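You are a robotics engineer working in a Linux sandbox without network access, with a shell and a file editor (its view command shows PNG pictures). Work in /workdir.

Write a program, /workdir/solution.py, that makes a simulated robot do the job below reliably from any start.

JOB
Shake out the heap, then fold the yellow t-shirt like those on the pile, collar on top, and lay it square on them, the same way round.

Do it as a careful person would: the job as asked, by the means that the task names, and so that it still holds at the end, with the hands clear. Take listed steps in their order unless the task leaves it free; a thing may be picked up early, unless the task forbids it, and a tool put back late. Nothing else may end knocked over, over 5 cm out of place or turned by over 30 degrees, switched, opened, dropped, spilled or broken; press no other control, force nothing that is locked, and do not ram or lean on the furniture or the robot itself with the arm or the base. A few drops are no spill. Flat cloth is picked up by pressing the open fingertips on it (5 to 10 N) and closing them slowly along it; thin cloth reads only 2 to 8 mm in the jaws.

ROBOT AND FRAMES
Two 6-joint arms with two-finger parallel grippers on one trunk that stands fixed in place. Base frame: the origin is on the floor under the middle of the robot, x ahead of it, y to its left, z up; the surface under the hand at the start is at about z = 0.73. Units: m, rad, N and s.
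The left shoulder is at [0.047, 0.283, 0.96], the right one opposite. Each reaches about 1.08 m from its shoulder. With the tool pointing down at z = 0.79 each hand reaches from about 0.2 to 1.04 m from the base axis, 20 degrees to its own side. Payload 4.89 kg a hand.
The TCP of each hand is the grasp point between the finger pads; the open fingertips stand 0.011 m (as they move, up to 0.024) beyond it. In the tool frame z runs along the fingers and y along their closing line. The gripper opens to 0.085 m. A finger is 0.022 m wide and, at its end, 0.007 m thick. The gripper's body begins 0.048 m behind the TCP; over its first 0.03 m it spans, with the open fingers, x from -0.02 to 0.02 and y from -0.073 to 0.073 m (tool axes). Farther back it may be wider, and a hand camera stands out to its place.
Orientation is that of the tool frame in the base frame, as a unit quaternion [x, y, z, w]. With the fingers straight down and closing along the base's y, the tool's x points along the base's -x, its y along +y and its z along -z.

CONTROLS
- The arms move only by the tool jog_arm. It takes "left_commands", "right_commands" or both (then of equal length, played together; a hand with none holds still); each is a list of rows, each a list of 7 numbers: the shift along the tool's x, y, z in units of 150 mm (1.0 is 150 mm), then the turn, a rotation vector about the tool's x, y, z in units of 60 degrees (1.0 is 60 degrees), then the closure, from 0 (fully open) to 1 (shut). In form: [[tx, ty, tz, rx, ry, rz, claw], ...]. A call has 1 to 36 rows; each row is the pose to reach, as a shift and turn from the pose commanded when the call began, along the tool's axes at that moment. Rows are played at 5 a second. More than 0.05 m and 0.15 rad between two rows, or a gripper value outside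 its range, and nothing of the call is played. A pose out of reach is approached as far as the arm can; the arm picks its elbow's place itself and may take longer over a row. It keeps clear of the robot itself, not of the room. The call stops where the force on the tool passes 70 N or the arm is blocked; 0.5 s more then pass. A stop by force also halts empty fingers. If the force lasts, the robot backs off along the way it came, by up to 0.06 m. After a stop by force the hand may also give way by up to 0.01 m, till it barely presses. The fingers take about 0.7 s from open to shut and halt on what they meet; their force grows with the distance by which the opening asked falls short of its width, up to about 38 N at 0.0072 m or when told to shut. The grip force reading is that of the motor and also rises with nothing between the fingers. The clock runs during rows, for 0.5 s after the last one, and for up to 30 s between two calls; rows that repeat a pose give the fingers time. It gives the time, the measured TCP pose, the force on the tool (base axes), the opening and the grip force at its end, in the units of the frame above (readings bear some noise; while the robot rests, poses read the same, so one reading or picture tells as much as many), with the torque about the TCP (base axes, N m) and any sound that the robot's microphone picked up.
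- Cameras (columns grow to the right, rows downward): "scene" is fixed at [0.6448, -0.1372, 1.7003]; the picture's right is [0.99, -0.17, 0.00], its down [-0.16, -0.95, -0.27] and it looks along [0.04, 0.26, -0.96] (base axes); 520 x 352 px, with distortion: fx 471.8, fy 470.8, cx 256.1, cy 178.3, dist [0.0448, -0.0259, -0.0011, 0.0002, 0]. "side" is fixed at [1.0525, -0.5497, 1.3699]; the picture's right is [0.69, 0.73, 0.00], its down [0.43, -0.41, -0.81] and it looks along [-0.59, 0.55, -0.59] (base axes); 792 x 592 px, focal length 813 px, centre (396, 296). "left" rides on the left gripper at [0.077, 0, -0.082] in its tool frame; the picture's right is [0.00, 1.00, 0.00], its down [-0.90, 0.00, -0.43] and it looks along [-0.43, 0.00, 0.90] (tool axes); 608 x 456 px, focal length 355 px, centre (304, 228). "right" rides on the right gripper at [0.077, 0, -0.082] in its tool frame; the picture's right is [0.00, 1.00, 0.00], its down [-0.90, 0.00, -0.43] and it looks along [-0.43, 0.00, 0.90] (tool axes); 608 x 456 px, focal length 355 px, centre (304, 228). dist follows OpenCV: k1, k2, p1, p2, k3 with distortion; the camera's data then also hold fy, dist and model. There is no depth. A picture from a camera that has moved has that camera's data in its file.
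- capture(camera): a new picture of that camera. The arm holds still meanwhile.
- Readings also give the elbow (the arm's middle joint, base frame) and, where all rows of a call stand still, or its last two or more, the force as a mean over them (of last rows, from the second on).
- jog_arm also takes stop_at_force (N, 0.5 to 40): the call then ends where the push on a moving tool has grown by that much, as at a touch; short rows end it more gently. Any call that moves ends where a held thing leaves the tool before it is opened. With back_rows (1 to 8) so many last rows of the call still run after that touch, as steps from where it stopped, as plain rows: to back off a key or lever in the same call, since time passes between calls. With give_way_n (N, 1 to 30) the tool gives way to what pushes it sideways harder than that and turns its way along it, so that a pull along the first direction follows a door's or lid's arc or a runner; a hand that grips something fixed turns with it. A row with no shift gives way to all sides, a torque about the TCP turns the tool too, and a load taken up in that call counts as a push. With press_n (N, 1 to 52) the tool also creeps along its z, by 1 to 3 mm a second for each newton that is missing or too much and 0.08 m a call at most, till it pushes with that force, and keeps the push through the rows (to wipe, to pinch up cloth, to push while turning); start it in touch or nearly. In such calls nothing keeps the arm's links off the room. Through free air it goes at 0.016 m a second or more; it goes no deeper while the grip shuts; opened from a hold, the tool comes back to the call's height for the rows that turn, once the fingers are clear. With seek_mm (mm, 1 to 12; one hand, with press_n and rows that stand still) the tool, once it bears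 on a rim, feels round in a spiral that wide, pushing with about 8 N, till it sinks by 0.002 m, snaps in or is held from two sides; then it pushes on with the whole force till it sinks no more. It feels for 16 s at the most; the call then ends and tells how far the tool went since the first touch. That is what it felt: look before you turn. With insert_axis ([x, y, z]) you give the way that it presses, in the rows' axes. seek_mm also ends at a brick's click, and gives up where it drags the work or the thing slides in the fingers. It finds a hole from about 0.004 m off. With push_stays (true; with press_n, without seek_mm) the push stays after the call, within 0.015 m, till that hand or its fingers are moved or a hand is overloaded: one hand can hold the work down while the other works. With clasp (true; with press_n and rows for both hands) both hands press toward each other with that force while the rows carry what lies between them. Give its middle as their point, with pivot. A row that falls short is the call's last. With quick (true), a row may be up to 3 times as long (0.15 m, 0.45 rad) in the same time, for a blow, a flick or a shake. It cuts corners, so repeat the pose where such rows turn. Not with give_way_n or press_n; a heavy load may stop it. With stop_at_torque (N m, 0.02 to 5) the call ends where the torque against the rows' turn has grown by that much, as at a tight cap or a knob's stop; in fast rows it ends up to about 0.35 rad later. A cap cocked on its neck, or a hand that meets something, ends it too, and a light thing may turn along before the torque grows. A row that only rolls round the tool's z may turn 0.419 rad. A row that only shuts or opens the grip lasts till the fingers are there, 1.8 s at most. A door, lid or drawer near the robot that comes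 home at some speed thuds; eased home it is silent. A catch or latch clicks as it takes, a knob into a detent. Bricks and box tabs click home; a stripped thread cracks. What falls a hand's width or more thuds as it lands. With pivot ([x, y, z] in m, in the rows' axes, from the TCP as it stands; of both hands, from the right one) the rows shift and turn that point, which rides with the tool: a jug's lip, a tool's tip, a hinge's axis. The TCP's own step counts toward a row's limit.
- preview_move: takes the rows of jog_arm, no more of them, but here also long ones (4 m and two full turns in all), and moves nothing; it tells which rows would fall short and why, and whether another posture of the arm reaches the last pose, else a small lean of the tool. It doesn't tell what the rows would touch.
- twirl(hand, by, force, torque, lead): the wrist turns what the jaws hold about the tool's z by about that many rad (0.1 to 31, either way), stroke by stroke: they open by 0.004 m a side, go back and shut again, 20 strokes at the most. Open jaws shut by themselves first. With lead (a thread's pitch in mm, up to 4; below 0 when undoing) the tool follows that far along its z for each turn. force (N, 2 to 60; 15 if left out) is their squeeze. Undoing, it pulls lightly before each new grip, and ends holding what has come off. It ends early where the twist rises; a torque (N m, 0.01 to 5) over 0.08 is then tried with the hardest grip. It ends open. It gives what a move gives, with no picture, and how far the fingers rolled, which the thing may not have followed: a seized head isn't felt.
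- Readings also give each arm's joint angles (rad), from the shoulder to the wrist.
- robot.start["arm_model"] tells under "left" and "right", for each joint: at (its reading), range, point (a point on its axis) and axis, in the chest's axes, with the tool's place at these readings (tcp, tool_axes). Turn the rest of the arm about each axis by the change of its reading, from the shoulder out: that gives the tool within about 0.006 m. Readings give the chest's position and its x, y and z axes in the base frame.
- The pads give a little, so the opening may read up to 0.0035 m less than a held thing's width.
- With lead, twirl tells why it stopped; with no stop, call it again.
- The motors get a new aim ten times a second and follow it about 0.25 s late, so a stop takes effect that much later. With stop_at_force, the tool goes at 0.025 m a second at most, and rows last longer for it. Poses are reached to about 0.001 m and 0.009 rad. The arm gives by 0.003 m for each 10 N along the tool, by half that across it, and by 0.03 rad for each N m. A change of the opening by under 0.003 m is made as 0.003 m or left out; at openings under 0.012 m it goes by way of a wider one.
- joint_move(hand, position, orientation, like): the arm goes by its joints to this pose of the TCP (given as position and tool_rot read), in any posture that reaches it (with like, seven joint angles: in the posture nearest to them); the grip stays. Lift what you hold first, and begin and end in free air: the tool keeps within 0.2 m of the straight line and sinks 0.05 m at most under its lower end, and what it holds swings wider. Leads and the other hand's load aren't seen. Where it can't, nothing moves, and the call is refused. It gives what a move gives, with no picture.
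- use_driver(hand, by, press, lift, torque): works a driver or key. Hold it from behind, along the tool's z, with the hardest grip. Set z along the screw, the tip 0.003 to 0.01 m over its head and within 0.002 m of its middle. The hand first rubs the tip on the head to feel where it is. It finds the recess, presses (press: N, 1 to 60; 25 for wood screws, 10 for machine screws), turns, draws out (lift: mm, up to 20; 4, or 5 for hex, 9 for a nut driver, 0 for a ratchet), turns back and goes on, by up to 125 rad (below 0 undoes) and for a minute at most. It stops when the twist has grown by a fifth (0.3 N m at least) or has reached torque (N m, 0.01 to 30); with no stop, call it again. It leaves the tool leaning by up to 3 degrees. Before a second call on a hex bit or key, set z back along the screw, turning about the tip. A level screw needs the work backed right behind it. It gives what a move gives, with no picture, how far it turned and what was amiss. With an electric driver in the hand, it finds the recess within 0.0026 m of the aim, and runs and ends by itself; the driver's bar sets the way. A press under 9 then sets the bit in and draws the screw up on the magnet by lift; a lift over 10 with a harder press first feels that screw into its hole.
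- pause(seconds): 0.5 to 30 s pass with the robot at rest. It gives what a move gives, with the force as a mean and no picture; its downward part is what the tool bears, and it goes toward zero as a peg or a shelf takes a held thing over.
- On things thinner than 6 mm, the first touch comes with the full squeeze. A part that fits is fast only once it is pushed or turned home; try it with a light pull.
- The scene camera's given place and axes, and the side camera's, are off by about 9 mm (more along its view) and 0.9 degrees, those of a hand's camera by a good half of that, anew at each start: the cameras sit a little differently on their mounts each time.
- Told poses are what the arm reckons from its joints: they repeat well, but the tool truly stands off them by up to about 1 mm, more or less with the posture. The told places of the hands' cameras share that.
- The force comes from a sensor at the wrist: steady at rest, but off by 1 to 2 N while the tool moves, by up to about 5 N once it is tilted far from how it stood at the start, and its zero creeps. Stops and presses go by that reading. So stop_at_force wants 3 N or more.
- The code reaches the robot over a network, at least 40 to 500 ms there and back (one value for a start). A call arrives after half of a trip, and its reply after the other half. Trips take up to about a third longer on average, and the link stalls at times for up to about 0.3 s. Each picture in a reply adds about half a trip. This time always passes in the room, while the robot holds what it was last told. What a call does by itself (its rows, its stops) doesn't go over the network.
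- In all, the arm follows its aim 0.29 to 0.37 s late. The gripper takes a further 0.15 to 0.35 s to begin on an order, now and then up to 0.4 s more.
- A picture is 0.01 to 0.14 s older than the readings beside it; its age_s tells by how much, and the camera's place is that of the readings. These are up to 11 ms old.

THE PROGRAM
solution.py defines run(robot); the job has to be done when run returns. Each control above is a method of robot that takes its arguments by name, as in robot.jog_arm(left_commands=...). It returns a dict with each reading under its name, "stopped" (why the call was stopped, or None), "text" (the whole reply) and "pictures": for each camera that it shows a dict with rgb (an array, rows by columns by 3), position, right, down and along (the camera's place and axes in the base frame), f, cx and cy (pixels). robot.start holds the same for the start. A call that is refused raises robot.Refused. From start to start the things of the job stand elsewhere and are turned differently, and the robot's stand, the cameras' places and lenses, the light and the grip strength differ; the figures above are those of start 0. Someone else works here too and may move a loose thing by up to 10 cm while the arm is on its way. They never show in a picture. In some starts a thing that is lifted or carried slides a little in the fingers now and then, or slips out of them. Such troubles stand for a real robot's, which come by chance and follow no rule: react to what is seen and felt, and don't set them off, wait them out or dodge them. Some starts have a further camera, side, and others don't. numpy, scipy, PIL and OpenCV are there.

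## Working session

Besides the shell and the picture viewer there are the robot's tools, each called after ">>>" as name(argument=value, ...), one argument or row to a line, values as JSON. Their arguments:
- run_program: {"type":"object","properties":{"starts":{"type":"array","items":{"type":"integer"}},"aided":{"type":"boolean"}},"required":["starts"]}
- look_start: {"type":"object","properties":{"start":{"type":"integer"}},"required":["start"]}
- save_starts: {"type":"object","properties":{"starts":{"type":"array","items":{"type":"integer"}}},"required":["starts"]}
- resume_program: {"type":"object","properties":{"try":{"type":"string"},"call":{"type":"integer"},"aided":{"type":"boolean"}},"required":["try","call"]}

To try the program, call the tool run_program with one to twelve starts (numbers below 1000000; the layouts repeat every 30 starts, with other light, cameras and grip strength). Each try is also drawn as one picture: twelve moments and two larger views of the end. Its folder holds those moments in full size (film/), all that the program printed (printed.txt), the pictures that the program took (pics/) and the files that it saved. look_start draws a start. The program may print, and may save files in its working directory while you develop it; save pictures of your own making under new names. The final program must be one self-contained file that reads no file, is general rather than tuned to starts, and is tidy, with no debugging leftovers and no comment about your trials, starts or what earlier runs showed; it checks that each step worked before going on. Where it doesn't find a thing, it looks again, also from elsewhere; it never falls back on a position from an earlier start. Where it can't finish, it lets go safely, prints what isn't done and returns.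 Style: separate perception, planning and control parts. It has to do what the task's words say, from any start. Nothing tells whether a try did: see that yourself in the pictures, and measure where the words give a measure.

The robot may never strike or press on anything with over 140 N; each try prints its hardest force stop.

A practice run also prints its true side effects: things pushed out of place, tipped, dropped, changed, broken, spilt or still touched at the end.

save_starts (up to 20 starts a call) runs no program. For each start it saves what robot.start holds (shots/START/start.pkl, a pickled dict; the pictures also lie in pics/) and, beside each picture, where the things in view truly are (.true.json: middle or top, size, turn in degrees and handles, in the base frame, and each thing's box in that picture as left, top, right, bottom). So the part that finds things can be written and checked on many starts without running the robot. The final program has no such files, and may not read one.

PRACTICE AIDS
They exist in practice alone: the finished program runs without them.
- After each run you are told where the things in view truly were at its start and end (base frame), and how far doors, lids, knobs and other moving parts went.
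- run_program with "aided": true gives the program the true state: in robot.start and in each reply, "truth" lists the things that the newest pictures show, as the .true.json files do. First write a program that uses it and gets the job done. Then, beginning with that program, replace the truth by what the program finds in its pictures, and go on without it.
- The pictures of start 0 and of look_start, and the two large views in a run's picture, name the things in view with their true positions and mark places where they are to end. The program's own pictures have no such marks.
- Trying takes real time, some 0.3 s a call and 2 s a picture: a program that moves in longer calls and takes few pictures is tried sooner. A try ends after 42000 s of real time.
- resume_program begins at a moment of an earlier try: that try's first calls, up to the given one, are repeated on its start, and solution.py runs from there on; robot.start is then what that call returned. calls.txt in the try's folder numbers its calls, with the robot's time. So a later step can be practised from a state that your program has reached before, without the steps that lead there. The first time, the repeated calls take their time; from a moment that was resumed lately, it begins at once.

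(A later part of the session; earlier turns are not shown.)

>>> run_program(
  starts=[5010,5011,5013,5014,5015,5017,5019,5024,5028,5032,5033,5037],
)

```text
start 5010: the program ran to its end; ended at 175 s after 67 calls; force stops 0; side effects: none; picture: runs/035_start5010/film.png
truly, at the start (base frame, m): yellow t-shirt middle [0.791, -0.098, 0.762], its own corners (two of the hem, then the upper outer ends) [[0.716, -0.073, 0.731], [0.786, -0.092, 0.731], [0.801, -0.208, 0.731], [0.769, -0.006, 0.731]], the middle of its top edge [0.861, -0.15, 0.735], 20% lying open; red tape gun middle [0.756, 0.374, 0.759], turned 10.0 degrees
truly, at the end (base frame, m): yellow t-shirt middle [0.68, -0.759, 0.792], its own corners (two of the hem, then the upper outer ends) [[0.737, -0.702, 0.793], [0.752, -0.76, 0.794], [0.72, -0.739, 0.792], [0.729, -0.783, 0.794]], the middle of its top edge [0.787, -0.722, 0.781], 29% lying open; folded yellow t-shirt middle [0.685, -0.762, 0.769], turned -77.0 degrees; pile board middle [0.69, -0.756, 0.734], turned -79.0 degrees; red tape gun middle [0.756, 0.374, 0.759], turned 10.0 degrees
The shirt lies folded on the pile.

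start 5011: the program ran to its end; ended at 194 s after 67 calls; force stops 0; side effects: none; picture: runs/035_start5011/film.png
truly, at the start (base frame, m): yellow t-shirt middle [0.728, -0.103, 0.762], its own corners (two of the hem, then the upper outer ends) [[0.65, -0.089, 0.731], [0.723, -0.098, 0.731], [0.752, -0.211, 0.731], [0.693, -0.016, 0.731]], the middle of its top edge [0.804, -0.145, 0.735], 20% lying open; red tape gun middle [0.656, 0.374, 0.759], turned 10.0 degrees
truly, at the end (base frame, m): yellow t-shirt middle [0.516, -0.666, 0.793], its own corners (two of the hem, then the upper outer ends) [[0.603, -0.652, 0.791], [0.553, -0.706, 0.794], [0.529, -0.717, 0.801], [0.531, -0.703, 0.808]], the middle of its top edge [0.631, -0.683, 0.781], 29% lying open; red tape gun middle [0.656, 0.374, 0.759], turned 10.0 degrees; folded yellow t-shirt middle [0.521, -0.664, 0.769], turned -103.0 degrees; folded yellow t-shirt middle [0.528, -0.659, 0.748], turned -106.0 degrees; pile board middle [0.527, -0.66, 0.734], turned -104.0 degrees
The shirt lies folded on the pile.

start 5013: the program ran to its end; ended at 194 s after 67 calls; force stops 0; side effects: none; picture: runs/035_start5013/film.png
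truly, at the start (base frame, m): yellow t-shirt middle [0.778, -0.007, 0.762], its own corners (two of the hem, then the upper outer ends) [[0.699, -0.001, 0.731], [0.772, -0.003, 0.731], [0.814, -0.112, 0.731], [0.735, 0.077, 0.731]], the middle of its top edge [0.858, -0.041, 0.735], 21% lying open; red tape gun middle [0.756, 0.474, 0.759], turned 10.0 degrees
truly, at the end (base frame, m): yellow t-shirt middle [0.684, -0.685, 0.794], its own corners (two of the hem, then the upper outer ends) [[0.739, -0.645, 0.794], [0.74, -0.699, 0.797], [0.704, -0.737, 0.79], [0.73, -0.704, 0.81]], the middle of its top edge [0.788, -0.66, 0.781], 27% lying open; folded yellow t-shirt middle [0.689, -0.685, 0.769], turned -74.0 degrees; folded yellow t-shirt middle [0.693, -0.677, 0.748], turned -77.0 degrees; pile board middle [0.693, -0.679, 0.734], turned -76.0 degrees; red tape gun middle [0.756, 0.474, 0.759], turned 10.0 degrees
The shirt lies folded on the pile.

start 5014: the program ran to its end; ended at 184 s after 67 calls; force stops 0; side effects: none; picture: runs/035_start5014/film.png
truly, at the start (base frame, m): yellow t-shirt middle [0.733, -0.035, 0.762], its own corners (two of the hem, then the upper outer ends) [[0.654, -0.03, 0.731], [0.727, -0.031, 0.731], [0.771, -0.139, 0.731], [0.688, 0.048, 0.731]], the middle of its top edge [0.814, -0.067, 0.735], 21% lying open; red tape gun middle [0.756, 0.424, 0.759], turned 10.0 degrees
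truly, at the end (base frame, m): yellow t-shirt middle [0.629, -0.643, 0.794], its own corners (two of the hem, then the upper outer ends) [[0.686, -0.587, 0.793], [0.696, -0.646, 0.797], [0.654, -0.657, 0.789], [0.616, -0.597, 0.795]], the middle of its top edge [0.743, -0.621, 0.773], 29% lying open; folded yellow t-shirt middle [0.624, -0.649, 0.769], turned -71.0 degrees; folded yellow t-shirt middle [0.627, -0.641, 0.748], turned -74.0 degrees; pile board middle [0.627, -0.643, 0.734], turned -72.0 degrees; red tape gun middle [0.756, 0.424, 0.759], turned 10.0 degrees
The shirt lies folded on the pile.

start 5015: the program ran to its end; ended at 181 s after 67 calls; force stops 0; side effects: none; picture: runs/035_start5015/film.png
truly, at the start (base frame, m): yellow t-shirt middle [0.833, -0.199, 0.762], its own corners (two of the hem, then the upper outer ends) [[0.755, -0.213, 0.731], [0.826, -0.196, 0.731], [0.893, -0.292, 0.731], [0.77, -0.129, 0.731]], the middle of its top edge [0.919, -0.212, 0.735], 21% lying open; folded yellow t-shirt middle [0.744, -0.731, 0.769], turned -72.0 degrees; folded yellow t-shirt middle [0.747, -0.723, 0.748], turned -74.0 degrees; pile board middle [0.747, -0.725, 0.734], turned -73.0 degrees; red tape gun middle [0.806, 0.274, 0.759], turned 10.0 degrees
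truly, at the end (base frame, m): yellow t-shirt middle [0.742, -0.734, 0.795], its own corners (two of the hem, then the upper outer ends) [[0.813, -0.671, 0.79], [0.81, -0.734, 0.797], [0.773, -0.728, 0.786], [0.747, -0.722, 0.796]], the middle of its top edge [0.844, -0.706, 0.781], 26% lying open; folded yellow t-shirt middle [0.743, -0.731, 0.769], turned -72.0 degrees; folded yellow t-shirt middle [0.747, -0.723, 0.748], turned -74.0 degrees; pile board middle [0.747, -0.725, 0.734], turned -73.0 degrees; red tape gun middle [0.806, 0.274, 0.759], turned 10.0 degrees
The shirt lies folded on the pile.

start 5017: the program ran to its end; ended at 176 s after 67 calls; force stops 0; side effects: none; picture: runs/035_start5017/film.png
truly, at the start (base frame, m): yellow t-shirt middle [0.754, 0.187, 0.762], its own corners (two of the hem, then the upper outer ends) [[0.676, 0.172, 0.731], [0.747, 0.189, 0.731], [0.816, 0.095, 0.731], [0.689, 0.256, 0.731]], the middle of its top edge [0.84, 0.175, 0.735], 20% lying open; red tape gun middle [0.706, 0.674, 0.759], turned 10.0 degrees; folded yellow t-shirt middle [0.633, -0.364, 0.769], turned -104.0 degrees; folded yellow t-shirt middle [0.64, -0.36, 0.748], turned -107.0 degrees
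truly, at the end (base frame, m): yellow t-shirt middle [0.627, -0.362, 0.794], its own corners (two of the hem, then the upper outer ends) [[0.714, -0.364, 0.793], [0.687, -0.422, 0.788], [0.619, -0.407, 0.792], [0.633, -0.301, 0.794]], the middle of its top edge [0.743, -0.391, 0.78], 27% lying open; folded yellow t-shirt middle [0.633, -0.364, 0.769], turned -104.0 degrees; folded yellow t-shirt middle [0.64, -0.36, 0.748], turned -107.0 degrees; pile board middle [0.639, -0.361, 0.734], turned -105.0 degrees
The shirt lies folded on the pile.

start 5019: the program ran to its end; ended at 196 s after 72 calls; force stops 0; side effects: none; picture: runs/035_start5019/film.png
truly, at the start (base frame, m): yellow t-shirt middle [0.718, -0.11, 0.762], its own corners (two of the hem, then the upper outer ends) [[0.639, -0.11, 0.731], [0.712, -0.105, 0.731], [0.763, -0.21, 0.731], [0.667, -0.03, 0.731]], the middle of its top edge [0.801, -0.136, 0.735], 21% lying open; red tape gun middle [0.656, 0.374, 0.759], turned 10.0 degrees
truly, at the end (base frame, m): yellow t-shirt middle [0.469, -0.686, 0.793], its own corners (two of the hem, then the upper outer ends) [[0.528, -0.631, 0.793], [0.535, -0.7, 0.794], [0.481, -0.742, 0.789], [0.5, -0.662, 0.791]], the middle of its top edge [0.581, -0.676, 0.781], 28% lying open; red tape gun middle [0.656, 0.374, 0.759], turned 10.0 degrees; folded yellow t-shirt middle [0.476, -0.684, 0.769], turned -75.0 degrees; folded yellow t-shirt middle [0.481, -0.678, 0.748], turned -78.0 degrees; pile board middle [0.482, -0.68, 0.734], turned -77.0 degrees
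The shirt lies folded on the pile.

start 5024: the program ran to its end; ended at 168 s after 69 calls; force stops 0; side effects: none; picture: runs/035_start5024/film.png
truly, at the start (base frame, m): yellow t-shirt middle [0.566, 0.056, 0.762], its own corners (two of the hem, then the upper outer ends) [[0.492, 0.085, 0.731], [0.561, 0.062, 0.731], [0.569, -0.054, 0.731], [0.548, 0.149, 0.731]], the middle of its top edge [0.632, 0.001, 0.735], 20% lying open; red tape gun middle [0.556, 0.524, 0.759], turned 10.0 degrees
truly, at the end (base frame, m): yellow t-shirt middle [0.482, -0.509, 0.794], its own corners (two of the hem, then the upper outer ends) [[0.546, -0.452, 0.796], [0.559, -0.512, 0.792], [0.501, -0.554, 0.794], [0.48, -0.473, 0.798]], the middle of its top edge [0.59, -0.493, 0.781], 26% lying open; folded yellow t-shirt middle [0.488, -0.507, 0.769], turned -76.0 degrees; folded yellow t-shirt middle [0.492, -0.499, 0.748], turned -79.0 degrees; red tape gun middle [0.556, 0.524, 0.759], turned 10.0 degrees; pile board middle [0.492, -0.501, 0.734], turned -78.0 degrees
The shirt lies folded on the pile.

start 5028: the program ran to its end; ended at 198 s after 68 calls; force stops 0; side effects: none; picture: runs/035_start5028/film.png
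truly, at the start (base frame, m): yellow t-shirt middle [0.702, -0.226, 0.762], its own corners (two of the hem, then the upper outer ends) [[0.623, -0.227, 0.731], [0.696, -0.221, 0.731], [0.748, -0.326, 0.731], [0.651, -0.146, 0.731]], the middle of its top edge [0.785, -0.251, 0.735], 21% lying open; folded yellow t-shirt middle [0.594, -0.812, 0.769], turned -104.0 degrees; folded yellow t-shirt middle [0.6, -0.807, 0.748], turned -106.0 degrees; pile board middle [0.6, -0.809, 0.734], turned -105.0 degrees
truly, at the end (base frame, m): yellow t-shirt middle [0.589, -0.808, 0.795], its own corners (two of the hem, then the upper outer ends) [[0.686, -0.807, 0.793], [0.645, -0.854, 0.795], [0.568, -0.837, 0.795], [0.594, -0.77, 0.795]], the middle of its top edge [0.693, -0.83, 0.785], 26% lying open; red tape gun middle [0.656, 0.224, 0.759], turned 10.0 degrees; folded yellow t-shirt middle [0.593, -0.812, 0.769], turned -104.0 degrees; pile board middle [0.6, -0.809, 0.734], turned -105.0 degrees
The shirt lies folded on the pile.

start 5032: the program ran to its end; ended at 178 s after 67 calls; force stops 0; side effects: none; picture: runs/035_start5032/film.png
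truly, at the start (base frame, m): yellow t-shirt middle [0.689, -0.05, 0.762], its own corners (two of the hem, then the upper outer ends) [[0.612, -0.071, 0.731], [0.682, -0.048, 0.731], [0.757, -0.137, 0.731], [0.62, 0.014, 0.731]], the middle of its top edge [0.776, -0.055, 0.735], 21% lying open; red tape gun middle [0.606, 0.374, 0.759], turned 10.0 degrees
truly, at the end (base frame, m): yellow t-shirt middle [0.428, -0.692, 0.793], its own corners (two of the hem, then the upper outer ends) [[0.478, -0.629, 0.791], [0.491, -0.714, 0.795], [0.454, -0.695, 0.793], [0.457, -0.718, 0.804]], the middle of its top edge [0.544, -0.688, 0.78], 28% lying open; red tape gun middle [0.606, 0.374, 0.759], turned 10.0 degrees; folded yellow t-shirt middle [0.43, -0.689, 0.769], turned -88.0 degrees; folded yellow t-shirt middle [0.435, -0.683, 0.748], turned -91.0 degrees; pile board middle [0.435, -0.684, 0.734], turned -90.0 degrees
The shirt lies folded on the pile.

start 5033: the program ran to its end; ended at 181 s after 72 calls; force stops 0; side effects: none; picture: runs/035_start5033/film.png
truly, at the start (base frame, m): yellow t-shirt middle [0.759, 0.259, 0.762], its own corners (two of the hem, then the upper outer ends) [[0.681, 0.267, 0.731], [0.753, 0.264, 0.731], [0.793, 0.153, 0.731], [0.718, 0.343, 0.731]], the middle of its top edge [0.838, 0.223, 0.735], 21% lying open; red tape gun middle [0.706, 0.674, 0.759], turned 10.0 degrees
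truly, at the end (base frame, m): yellow t-shirt middle [0.65, -0.41, 0.795], its own corners (two of the hem, then the upper outer ends) [[0.722, -0.386, 0.794], [0.714, -0.444, 0.801], [0.64, -0.475, 0.793], [0.685, -0.44, 0.814]], the middle of its top edge [0.759, -0.425, 0.781], 26% lying open; folded yellow t-shirt middle [0.651, -0.4, 0.769], turned -92.0 degrees; folded yellow t-shirt middle [0.658, -0.395, 0.748], turned -94.0 degrees; pile board middle [0.658, -0.397, 0.734], turned -93.0 degrees
The shirt lies folded on the pile.

start 5037: the program ran to its end; ended at 162 s after 69 calls; force stops 0; side effects: none; picture: runs/035_start5037/film.png
truly, at the start (base frame, m): yellow t-shirt middle [0.643, -0.034, 0.762], its own corners (two of the hem, then the upper outer ends) [[0.567, -0.011, 0.731], [0.638, -0.028, 0.731], [0.655, -0.144, 0.731], [0.618, 0.057, 0.731]], the middle of its top edge [0.714, -0.084, 0.735], 20% lying open; red tape gun middle [0.656, 0.424, 0.759], turned 10.0 degrees
truly, at the end (base frame, m): yellow t-shirt middle [0.561, -0.738, 0.793], its own corners (two of the hem, then the upper outer ends) [[0.594, -0.678, 0.791], [0.612, -0.721, 0.797], [0.618, -0.775, 0.781], [0.638, -0.747, 0.804]], the middle of its top edge [0.676, -0.695, 0.77], 30% lying open; red tape gun middle [0.656, 0.424, 0.759], turned 10.0 degrees; pile board middle [0.569, -0.726, 0.734], turned -68.0 degrees
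The shirt lies folded on the pile.
```

```bash
cd /workdir; python3 tmp/judge.py 35
```

```text
5010 size 229 x 206 | past the edges: collar   4 left  13 crease  -4 right   4 | turn  3 | past own sides  5 fill 0.93 | dot [-8.  0.] | 26 pics The shirt lies folded on the pile.
5011 size 231 x 193 | past the edges: collar   5 left  -2 crease  -3 right   6 | turn -1 | past own sides  5 fill 0.93 | dot [-4.  2.] | 26 pics The shirt lies folded on the pile.
5013 size 223 x 187 | past the edges: collar   1 left   0 crease  -7 right  -2 | turn  1 | past own sides  6 fill 0.92 | dot [-14. -10.] | 26 pics The shirt lies folded on the pile.
5014 size 235 x 198 | past the edges: collar  12 left   4 crease  -6 right   4 | turn -1 | past own sides  6 fill 0.88 | dot [  5. -11.] | 26 pics The shirt lies folded on the pile.
5015 size 223 x 185 | past the edges: collar   1 left  -3 crease  -7 right  -2 | turn  1 | past own sides  4 fill 0.92 | dot [-11.  -5.] | 26 pics The shirt lies folded on the pile.
5017 size 233 x 180 | past the edges: collar   5 left  -4 crease  -1 right  -5 | turn -0 | past own sides  5 fill 0.91 | dot [-8.  4.] | 26 pics The shirt lies folded on the pile.
5019 size 231 x 192 | past the edges: collar  -1 left   4 crease   3 right  -1 | turn -1 | past own sides  6 fill 0.90 | dot [-15.  -7.] | 27 pics The shirt lies folded on the pile.
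5024 size 227 x 178 | past the edges: collar   4 left  -7 crease  -6 right  -4 | turn  0 | past own sides  7 fill 0.91 | dot [-12.  -8.] | 27 pics The shirt lies folded on the pile.
5028 size 225 x 186 | past the edges: collar   1 left   1 crease  -5 right  -4 | turn  3 | past own sides  4 fill 0.91 | dot [-18.  -3.] | 26 pics The shirt lies folded on the pile.
5032 size 230 x 199 | past the edges: collar   5 left   2 crease  -4 right   8 | turn  2 | past own sides  6 fill 0.92 | dot [-6. -7.] | 26 pics The shirt lies folded on the pile.
5033 size 228 x 193 | past the edges: collar   2 left  -6 crease  -3 right  10 | turn -1 | past own sides  8 fill 0.90 | dot [-14. -10.] | 27 pics The shirt lies folded on the pile.
5037 size 239 x 196 | past the edges: collar   8 left   2 crease   2 right   4 | turn -0 | past own sides  6 fill 0.90 | dot [ -0. -10.] | 27 pics The shirt lies folded on the pile.
```

View /workdir/tmp/j.png

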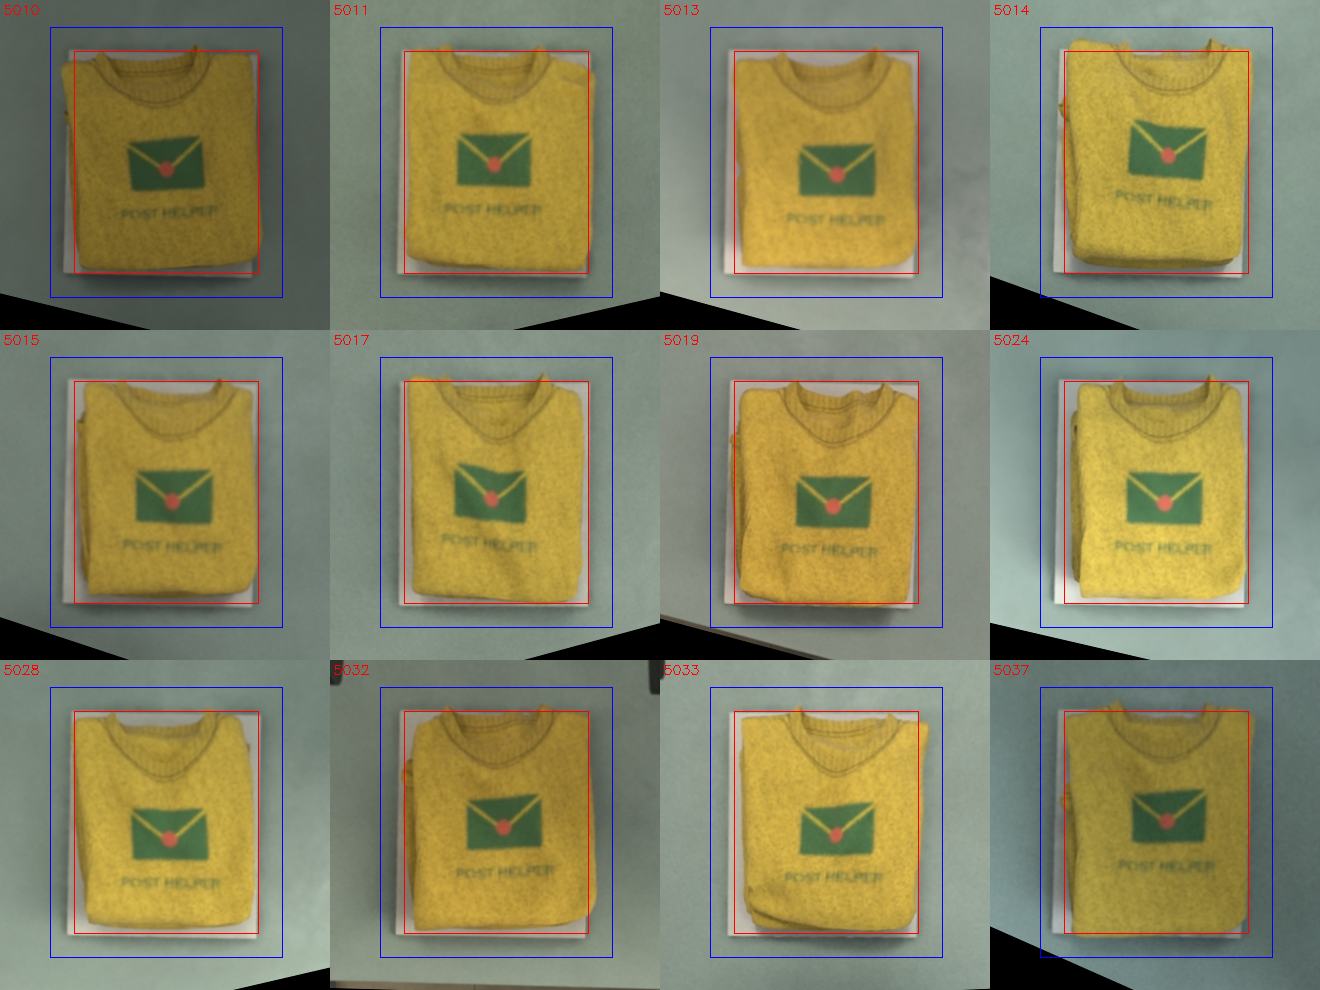

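>>> run_program(
  starts=[6002,6006,6008,6010,6011,6012,6013,6016,6019,6020,6021,6029],
)

```text
start 6002: the program ran to its end; ended at 177 s after 68 calls; force stops 0; side effects: none; picture: runs/036_start6002/film.png
truly, at the start (base frame, m): yellow t-shirt middle [0.856, -0.179, 0.762], its own corners (two of the hem, then the upper outer ends) [[0.778, -0.192, 0.731], [0.849, -0.176, 0.731], [0.915, -0.273, 0.731], [0.794, -0.108, 0.731]], the middle of its top edge [0.941, -0.194, 0.735], 20% lying open
truly, at the end (base frame, m): yellow t-shirt middle [0.742, -0.721, 0.794], its own corners (two of the hem, then the upper outer ends) [[0.822, -0.735, 0.795], [0.788, -0.781, 0.795], [0.742, -0.722, 0.786], [0.772, -0.698, 0.798]], the middle of its top edge [0.84, -0.775, 0.779], 28% lying open; folded yellow t-shirt middle [0.738, -0.722, 0.769], turned -111.0 degrees; folded yellow t-shirt middle [0.746, -0.719, 0.748], turned -113.0 degrees; pile board middle [0.745, -0.72, 0.734], turned -112.0 degrees; red tape gun middle [0.806, 0.274, 0.759], turned 10.0 degrees
The shirt lies folded on the pile.

start 6006: the program ran to its end; ended at 178 s after 68 calls; force stops 0; side effects: none; picture: runs/036_start6006/film.png
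truly, at the start (base frame, m): yellow t-shirt middle [0.691, -0.089, 0.762], its own corners (two of the hem, then the upper outer ends) [[0.613, -0.101, 0.731], [0.684, -0.086, 0.731], [0.75, -0.183, 0.731], [0.629, -0.018, 0.731]], the middle of its top edge [0.777, -0.103, 0.735], 21% lying open; red tape gun middle [0.606, 0.374, 0.759], turned 10.0 degrees
truly, at the end (base frame, m): yellow t-shirt middle [0.515, -0.765, 0.793], its own corners (two of the hem, then the upper outer ends) [[0.574, -0.735, 0.797], [0.553, -0.809, 0.792], [0.512, -0.805, 0.788], [0.531, -0.811, 0.809]], the middle of its top edge [0.616, -0.815, 0.781], 29% lying open; red tape gun middle [0.606, 0.374, 0.759], turned 10.0 degrees; pile board middle [0.529, -0.764, 0.734], turned -116.0 degrees
The shirt lies folded on the pile.

start 6008: the program ran to its end; ended at 177 s after 68 calls; force stops 0; side effects: none; picture: runs/036_start6008/film.png
truly, at the start (base frame, m): yellow t-shirt middle [0.764, 0.068, 0.762], its own corners (two of the hem, then the upper outer ends) [[0.685, 0.077, 0.731], [0.758, 0.073, 0.731], [0.795, -0.038, 0.731], [0.722, 0.153, 0.731]], the middle of its top edge [0.842, 0.031, 0.735], 20% lying open; red tape gun middle [0.706, 0.524, 0.759], turned 10.0 degrees
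truly, at the end (base frame, m): yellow t-shirt middle [0.612, -0.592, 0.794], its own corners (two of the hem, then the upper outer ends) [[0.697, -0.599, 0.787], [0.654, -0.63, 0.796], [0.599, -0.633, 0.799], [0.62, -0.627, 0.811]], the middle of its top edge [0.715, -0.633, 0.777], 27% lying open; folded yellow t-shirt middle [0.608, -0.591, 0.769], turned -111.0 degrees; folded yellow t-shirt middle [0.616, -0.588, 0.748], turned -114.0 degrees; pile board middle [0.615, -0.589, 0.734], turned -113.0 degrees; red tape gun middle [0.706, 0.524, 0.759], turned 10.0 degrees
The shirt lies folded on the pile.

start 6010: the program ran to its end; ended at 187 s after 67 calls; force stops 0; side effects: none; picture: runs/036_start6010/film.png
truly, at the start (base frame, m): yellow t-shirt middle [0.787, -0.048, 0.762], its own corners (two of the hem, then the upper outer ends) [[0.709, -0.036, 0.731], [0.781, -0.043, 0.731], [0.814, -0.155, 0.731], [0.75, 0.039, 0.731]], the middle of its top edge [0.864, -0.088, 0.735], 21% lying open; red tape gun middle [0.756, 0.424, 0.759], turned 10.0 degrees; folded yellow t-shirt middle [0.605, -0.592, 0.769], turned -70.0 degrees; folded yellow t-shirt middle [0.608, -0.585, 0.748], turned -72.0 degrees; pile board middle [0.609, -0.586, 0.734], turned -71.0 degrees
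truly, at the end (base frame, m): yellow t-shirt middle [0.604, -0.601, 0.795], its own corners (two of the hem, then the upper outer ends) [[0.64, -0.528, 0.795], [0.669, -0.602, 0.793], [0.617, -0.629, 0.795], [0.612, -0.58, 0.799]], the middle of its top edge [0.717, -0.573, 0.781], 28% lying open; folded yellow t-shirt middle [0.605, -0.593, 0.769], turned -70.0 degrees; folded yellow t-shirt middle [0.608, -0.585, 0.748], turned -72.0 degrees; pile board middle [0.609, -0.586, 0.734], turned -71.0 degrees; red tape gun middle [0.756, 0.424, 0.759], turned 10.0 degrees
The shirt lies folded on the pile.

start 6011: the program ran to its end; ended at 180 s after 67 calls; force stops 0; side effects: none; picture: runs/036_start6011/film.png
truly, at the start (base frame, m): yellow t-shirt middle [0.768, -0.058, 0.762], its own corners (two of the hem, then the upper outer ends) [[0.694, -0.084, 0.731], [0.761, -0.056, 0.731], [0.843, -0.139, 0.731], [0.694, 0.001, 0.731]], the middle of its top edge [0.855, -0.056, 0.735], 20% lying open; folded yellow t-shirt middle [0.686, -0.624, 0.769], turned -89.0 degrees; folded yellow t-shirt middle [0.692, -0.617, 0.748], turned -91.0 degrees; pile board middle [0.692, -0.619, 0.734], turned -90.0 degrees
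truly, at the end (base frame, m): yellow t-shirt middle [0.676, -0.623, 0.793], its own corners (two of the hem, then the upper outer ends) [[0.725, -0.575, 0.797], [0.741, -0.652, 0.794], [0.675, -0.658, 0.795], [0.705, -0.638, 0.81]], the middle of its top edge [0.791, -0.627, 0.781], 29% lying open; folded yellow t-shirt middle [0.686, -0.624, 0.769], turned -89.0 degrees; folded yellow t-shirt middle [0.692, -0.617, 0.748], turned -91.0 degrees; pile board middle [0.692, -0.619, 0.734], turned -90.0 degrees; red tape gun middle [0.756, 0.424, 0.759], turned 10.0 degrees
The shirt lies folded on the pile.

start 6012: the program ran to its end; ended at 180 s after 67 calls; force stops 0; side effects: none; picture: runs/036_start6012/film.png
truly, at the start (base frame, m): yellow t-shirt middle [0.732, -0.088, 0.762], its own corners (two of the hem, then the upper outer ends) [[0.661, -0.124, 0.731], [0.724, -0.088, 0.731], [0.817, -0.159, 0.731], [0.651, -0.04, 0.731]], the middle of its top edge [0.818, -0.075, 0.735], 20% lying open; red tape gun middle [0.656, 0.374, 0.759], turned 10.0 degrees
truly, at the end (base frame, m): yellow t-shirt middle [0.528, -0.668, 0.794], its own corners (two of the hem, then the upper outer ends) [[0.603, -0.613, 0.79], [0.58, -0.696, 0.794], [0.532, -0.722, 0.794], [0.526, -0.611, 0.79]], the middle of its top edge [0.644, -0.654, 0.781], 29% lying open; red tape gun middle [0.656, 0.374, 0.759], turned 10.0 degrees; folded yellow t-shirt middle [0.535, -0.665, 0.769], turned -78.0 degrees; folded yellow t-shirt middle [0.539, -0.657, 0.748], turned -81.0 degrees; pile board middle [0.539, -0.659, 0.734], turned -79.0 degrees
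The shirt lies folded on the pile.

start 6013: the program ran to its end; ended at 181 s after 67 calls; force stops 0; side effects: none; picture: runs/036_start6013/film.png
truly, at the start (base frame, m): yellow t-shirt middle [0.613, -0.012, 0.762], its own corners (two of the hem, then the upper outer ends) [[0.535, 0.0, 0.731], [0.607, -0.007, 0.731], [0.641, -0.119, 0.731], [0.575, 0.074, 0.731]], the middle of its top edge [0.69, -0.052, 0.735], 20% lying open; red tape gun middle [0.606, 0.474, 0.759], turned 10.0 degrees; folded yellow t-shirt middle [0.532, -0.525, 0.769], turned -61.0 degrees; folded yellow t-shirt middle [0.534, -0.517, 0.748], turned -63.0 degrees; pile board middle [0.535, -0.519, 0.734], turned -62.0 degrees
truly, at the end (base frame, m): yellow t-shirt middle [0.534, -0.527, 0.794], its own corners (two of the hem, then the upper outer ends) [[0.575, -0.458, 0.793], [0.605, -0.517, 0.796], [0.587, -0.59, 0.787], [0.517, -0.501, 0.797]], the middle of its top edge [0.63, -0.469, 0.779], 27% lying open; folded yellow t-shirt middle [0.532, -0.526, 0.769], turned -61.0 degrees; red tape gun middle [0.606, 0.474, 0.759], turned 10.0 degrees; folded yellow t-shirt middle [0.534, -0.518, 0.748], turned -63.0 degrees; pile board middle [0.535, -0.519, 0.734], turned -62.0 degrees
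The shirt lies folded on the pile.

start 6016: the program ran to its end; ended at 185 s after 67 calls; force stops 0; side effects: none; picture: runs/036_start6016/film.png
truly, at the start (base frame, m): yellow t-shirt middle [0.736, -0.216, 0.762], its own corners (two of the hem, then the upper outer ends) [[0.659, -0.199, 0.731], [0.731, -0.21, 0.731], [0.757, -0.324, 0.731], [0.704, -0.127, 0.731]], the middle of its top edge [0.811, -0.26, 0.735], 21% lying open; red tape gun middle [0.756, 0.224, 0.759], turned 10.0 degrees
truly, at the end (base frame, m): yellow t-shirt middle [0.689, -0.879, 0.795], its own corners (two of the hem, then the upper outer ends) [[0.738, -0.817, 0.793], [0.747, -0.903, 0.797], [0.693, -0.857, 0.792], [0.713, -0.842, 0.803]], the middle of its top edge [0.804, -0.867, 0.781], 28% lying open; folded yellow t-shirt middle [0.695, -0.885, 0.769], turned -76.0 degrees; folded yellow t-shirt middle [0.7, -0.877, 0.748], turned -78.0 degrees; pile board middle [0.7, -0.879, 0.734], turned -77.0 degrees; red tape gun middle [0.756, 0.224, 0.759], turned 10.0 degrees
The shirt lies folded on the pile.

start 6019: the program ran to its end; ended at 172 s after 67 calls; force stops 0; side effects: none; picture: runs/036_start6019/film.png
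truly, at the start (base frame, m): yellow t-shirt middle [0.645, -0.088, 0.762], its own corners (two of the hem, then the upper outer ends) [[0.568, -0.107, 0.731], [0.638, -0.086, 0.731], [0.712, -0.176, 0.731], [0.577, -0.023, 0.731]], the middle of its top edge [0.732, -0.094, 0.735], 20% lying open; red tape gun middle [0.606, 0.374, 0.759], turned 10.0 degrees; folded yellow t-shirt middle [0.47, -0.641, 0.769], turned -69.0 degrees; folded yellow t-shirt middle [0.472, -0.633, 0.748], turned -71.0 degrees; pile board middle [0.473, -0.634, 0.734], turned -70.0 degrees
truly, at the end (base frame, m): yellow t-shirt middle [0.468, -0.648, 0.795], its own corners (two of the hem, then the upper outer ends) [[0.496, -0.588, 0.795], [0.533, -0.649, 0.8], [0.489, -0.648, 0.796], [0.498, -0.685, 0.806]], the middle of its top edge [0.573, -0.61, 0.781], 28% lying open; red tape gun middle [0.606, 0.374, 0.759], turned 10.0 degrees; folded yellow t-shirt middle [0.469, -0.641, 0.769], turned -69.0 degrees; folded yellow t-shirt middle [0.472, -0.633, 0.748], turned -71.0 degrees; pile board middle [0.473, -0.634, 0.734], turned -70.0 degrees
The shirt lies folded on the pile.

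start 6020: the program ran to its end; ended at 185 s after 67 calls; force stops 0; side effects: none; picture: runs/036_start6020/film.png
truly, at the start (base frame, m): yellow t-shirt middle [0.786, 0.111, 0.762], its own corners (two of the hem, then the upper outer ends) [[0.707, 0.103, 0.731], [0.779, 0.115, 0.731], [0.839, 0.015, 0.731], [0.728, 0.186, 0.731]], the middle of its top edge [0.87, 0.093, 0.735], 21% lying open; folded yellow t-shirt middle [0.662, -0.466, 0.769], turned -102.0 degrees; folded yellow t-shirt middle [0.668, -0.462, 0.748], turned -104.0 degrees; pile board middle [0.668, -0.463, 0.734], turned -103.0 degrees; red tape gun middle [0.706, 0.524, 0.759], turned 10.0 degrees
truly, at the end (base frame, m): yellow t-shirt middle [0.658, -0.468, 0.794], its own corners (two of the hem, then the upper outer ends) [[0.711, -0.441, 0.794], [0.703, -0.504, 0.793], [0.67, -0.505, 0.788], [0.662, -0.45, 0.798]], the middle of its top edge [0.767, -0.494, 0.781], 27% lying open; folded yellow t-shirt middle [0.661, -0.467, 0.769], turned -102.0 degrees; folded yellow t-shirt middle [0.668, -0.462, 0.748], turned -104.0 degrees; pile board middle [0.668, -0.463, 0.734], turned -103.0 degrees; red tape gun middle [0.706, 0.524, 0.759], turned 10.0 degrees
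The shirt lies folded on the pile.

start 6021: the program ran to its end; ended at 178 s after 68 calls; force stops 0; side effects: none; picture: runs/036_start6021/film.png
truly, at the start (base frame, m): yellow t-shirt middle [0.684, -0.11, 0.762], its own corners (two of the hem, then the upper outer ends) [[0.608, -0.087, 0.731], [0.679, -0.104, 0.731], [0.695, -0.22, 0.731], [0.66, -0.019, 0.731]], the middle of its top edge [0.754, -0.161, 0.735], 20% lying open; red tape gun middle [0.606, 0.374, 0.759], turned 10.0 degrees
truly, at the end (base frame, m): yellow t-shirt middle [0.521, -0.702, 0.794], its own corners (two of the hem, then the upper outer ends) [[0.586, -0.672, 0.795], [0.57, -0.74, 0.797], [0.509, -0.754, 0.796], [0.529, -0.688, 0.798]], the middle of its top edge [0.628, -0.73, 0.781], 27% lying open; red tape gun middle [0.606, 0.374, 0.759], turned 10.0 degrees; folded yellow t-shirt middle [0.526, -0.7, 0.769], turned -102.0 degrees; folded yellow t-shirt middle [0.533, -0.695, 0.748], turned -105.0 degrees; pile board middle [0.533, -0.696, 0.734], turned -103.0 degrees
The shirt lies folded on the pile.

start 6029: the program ran to its end; ended at 184 s after 72 calls; force stops 0; side effects: none; picture: runs/036_start6029/film.png
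truly, at the start (base frame, m): yellow t-shirt middle [0.713, -0.05, 0.762], its own corners (two of the hem, then the upper outer ends) [[0.634, -0.044, 0.731], [0.707, -0.045, 0.731], [0.75, -0.154, 0.731], [0.669, 0.033, 0.731]], the middle of its top edge [0.793, -0.083, 0.735], 20% lying open; red tape gun middle [0.656, 0.424, 0.759], turned 10.0 degrees
truly, at the end (base frame, m): yellow t-shirt middle [0.567, -0.708, 0.793], its own corners (two of the hem, then the upper outer ends) [[0.651, -0.679, 0.788], [0.631, -0.734, 0.793], [0.575, -0.76, 0.793], [0.596, -0.74, 0.803]], the middle of its top edge [0.681, -0.712, 0.781], 28% lying open; folded yellow t-shirt middle [0.573, -0.708, 0.769], turned -95.0 degrees; red tape gun middle [0.656, 0.424, 0.759], turned 10.0 degrees; pile board middle [0.579, -0.704, 0.734], turned -97.0 degrees
The shirt lies folded on the pile.
```

```bash
cd /workdir; python3 tmp/judge.py 36; cmp solution.py tmp/sol035.py && echo same; cat runs/03[56]_*/printed.txt | sort | uniq -c; grep -nE "open\(|truth|DEV|import |#" solution.py | cut -c1-130
```

```text
6002 size 231 x 189 | past the edges: collar   8 left  -1 crease  -5 right   2 | turn -1 | past own sides  6 fill 0.90 | dot [-2. -5.] | 26 pics The shirt lies folded on the pile.
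6006 size 227 x 200 | past the edges: collar   2 left   7 crease  -4 right   4 | turn  2 | past own sides  7 fill 0.89 | dot [-12. -11.] | 26 pics The shirt lies folded on the pile.
6008 size 230 x 186 | past the edges: collar   7 left  -1 crease  -6 right  -2 | turn  0 | past own sides  6 fill 0.90 | dot [-0. -0.] | 26 pics The shirt lies folded on the pile.
6010 size 230 x 194 | past the edges: collar   7 left  -2 crease  -6 right   7 | turn -1 | past own sides  7 fill 0.89 | dot [ -5. -16.] | 26 pics The shirt lies folded on the pile.
6011 size 231 x 203 | past the edges: collar   2 left   9 crease   0 right   5 | turn  4 | past own sides  7 fill 0.92 | dot [-17.  -4.] | 26 pics The shirt lies folded on the pile.
6012 size 230 x 193 | past the edges: collar   3 left  -0 crease  -2 right   5 | turn  0 | past own sides  7 fill 0.91 | dot [-12. -11.] | 26 pics The shirt lies folded on the pile.
6013 size 231 x 189 | past the edges: collar   7 left  -1 crease  -6 right   0 | turn  1 | past own sides  5 fill 0.90 | dot [-5. -2.] | 26 pics The shirt lies folded on the pile.
6016 size 232 x 189 | past the edges: collar   7 left   8 crease  -3 right  -8 | turn  0 | past own sides  7 fill 0.89 | dot [-10.  -5.] | 26 pics The shirt lies folded on the pile.
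6019 size 226 x 193 | past the edges: collar   3 left  -2 crease  -5 right   7 | turn  1 | past own sides  6 fill 0.91 | dot [ -7. -11.] | 26 pics The shirt lies folded on the pile.
6020 size 228 x 185 | past the edges: collar   4 left  -3 crease  -6 right  -1 | turn  1 | past own sides  7 fill 0.90 | dot [-8. -5.] | 26 pics The shirt lies folded on the pile.
6021 size 226 x 186 | past the edges: collar   3 left  -4 crease  -6 right   1 | turn  0 | past own sides  5 fill 0.90 | dot [-11.  -9.] | 26 pics The shirt lies folded on the pile.
6029 size 226 x 197 | past the edges: collar   3 left   5 crease  -6 right   3 | turn  2 | past own sides  6 fill 0.92 | dot [-11.  -2.] | 27 pics The shirt lies folded on the pile.
same
     24 The shirt lies folded on the pile.
7:import contextlib
8:import itertools
9:import math
11:import cv2
12:import numpy as np
13:from scipy import ndimage
14:from scipy.optimize import least_squares
15:from scipy.spatial.transform import Rotation
31:# ---------------------------------------------------------------- geometry
32:#
33:# A hand's pose is a row of eight numbers: the place of the fingertips (x, y, height of their
34:# lowest point over the table), yaw, pitch about the closing line, roll, the gap between the
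35:# open fingers, and whether they are shut.
112:# ---------------------------------------------------------------- perception: pictures
259:# ---------------------------------------------------------------- perception: the pile and the table
387:# ---------------------------------------------------------------- perception: the shirt
440:def lies_open(shirt, blob):
508:# ---------------------------------------------------------------- planning: the arms' postures
510:SHOULDERS = {"left": vec(0.06, 0.42, 0.96), "right": vec(0.06, -0.42, 0.96)}  # where each arm swings and lifts
696:# ---------------------------------------------------------------- planning: the cloth's ways
698:HOVER = 0.075                       # height of the fingertips before they go down to pinch
699:SHIRT_LENGTH = 0.4                  # rough length of the open shirt, for how high to hang it
700:TONGUES = vec(0.175, 0.145, 0.205)  # likely distances from the towing hand to where the shirt turns
701:TOW_LEAN = 0.25                     # the towing hand's roll toward its way
702:TOW_PEAK = 0.08                     # its greatest height over the pile
703:TOW_SLOPE = 0.85                    # how steeply it comes down at the end
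704:TOW_DRIFT = 0.075                   # how far the shirt turns as it settles
705:TOW_LAG = 0.08                      # how far it lags in its turn when its print hangs out of sight
706:HELD_IN = 0.017                     # how far inside the corner it is held
941:# ---------------------------------------------------------------- control: the hands
1022:# ---------------------------------------------------------------- control: looking
1024:# Places of the hand for a search, and slants for measuring the pile: distance, yaw, pitch, up, aside.
1084:# ---------------------------------------------------------------- control: the job
1087:TOLERANCE = 0.025  # how far a corner of the shirt may lie off the pile's
1197:                if lies_open(self.shirt, self.blob):
1322:        except Exception as trouble:  # whatever ends the job, the hands must let go
```

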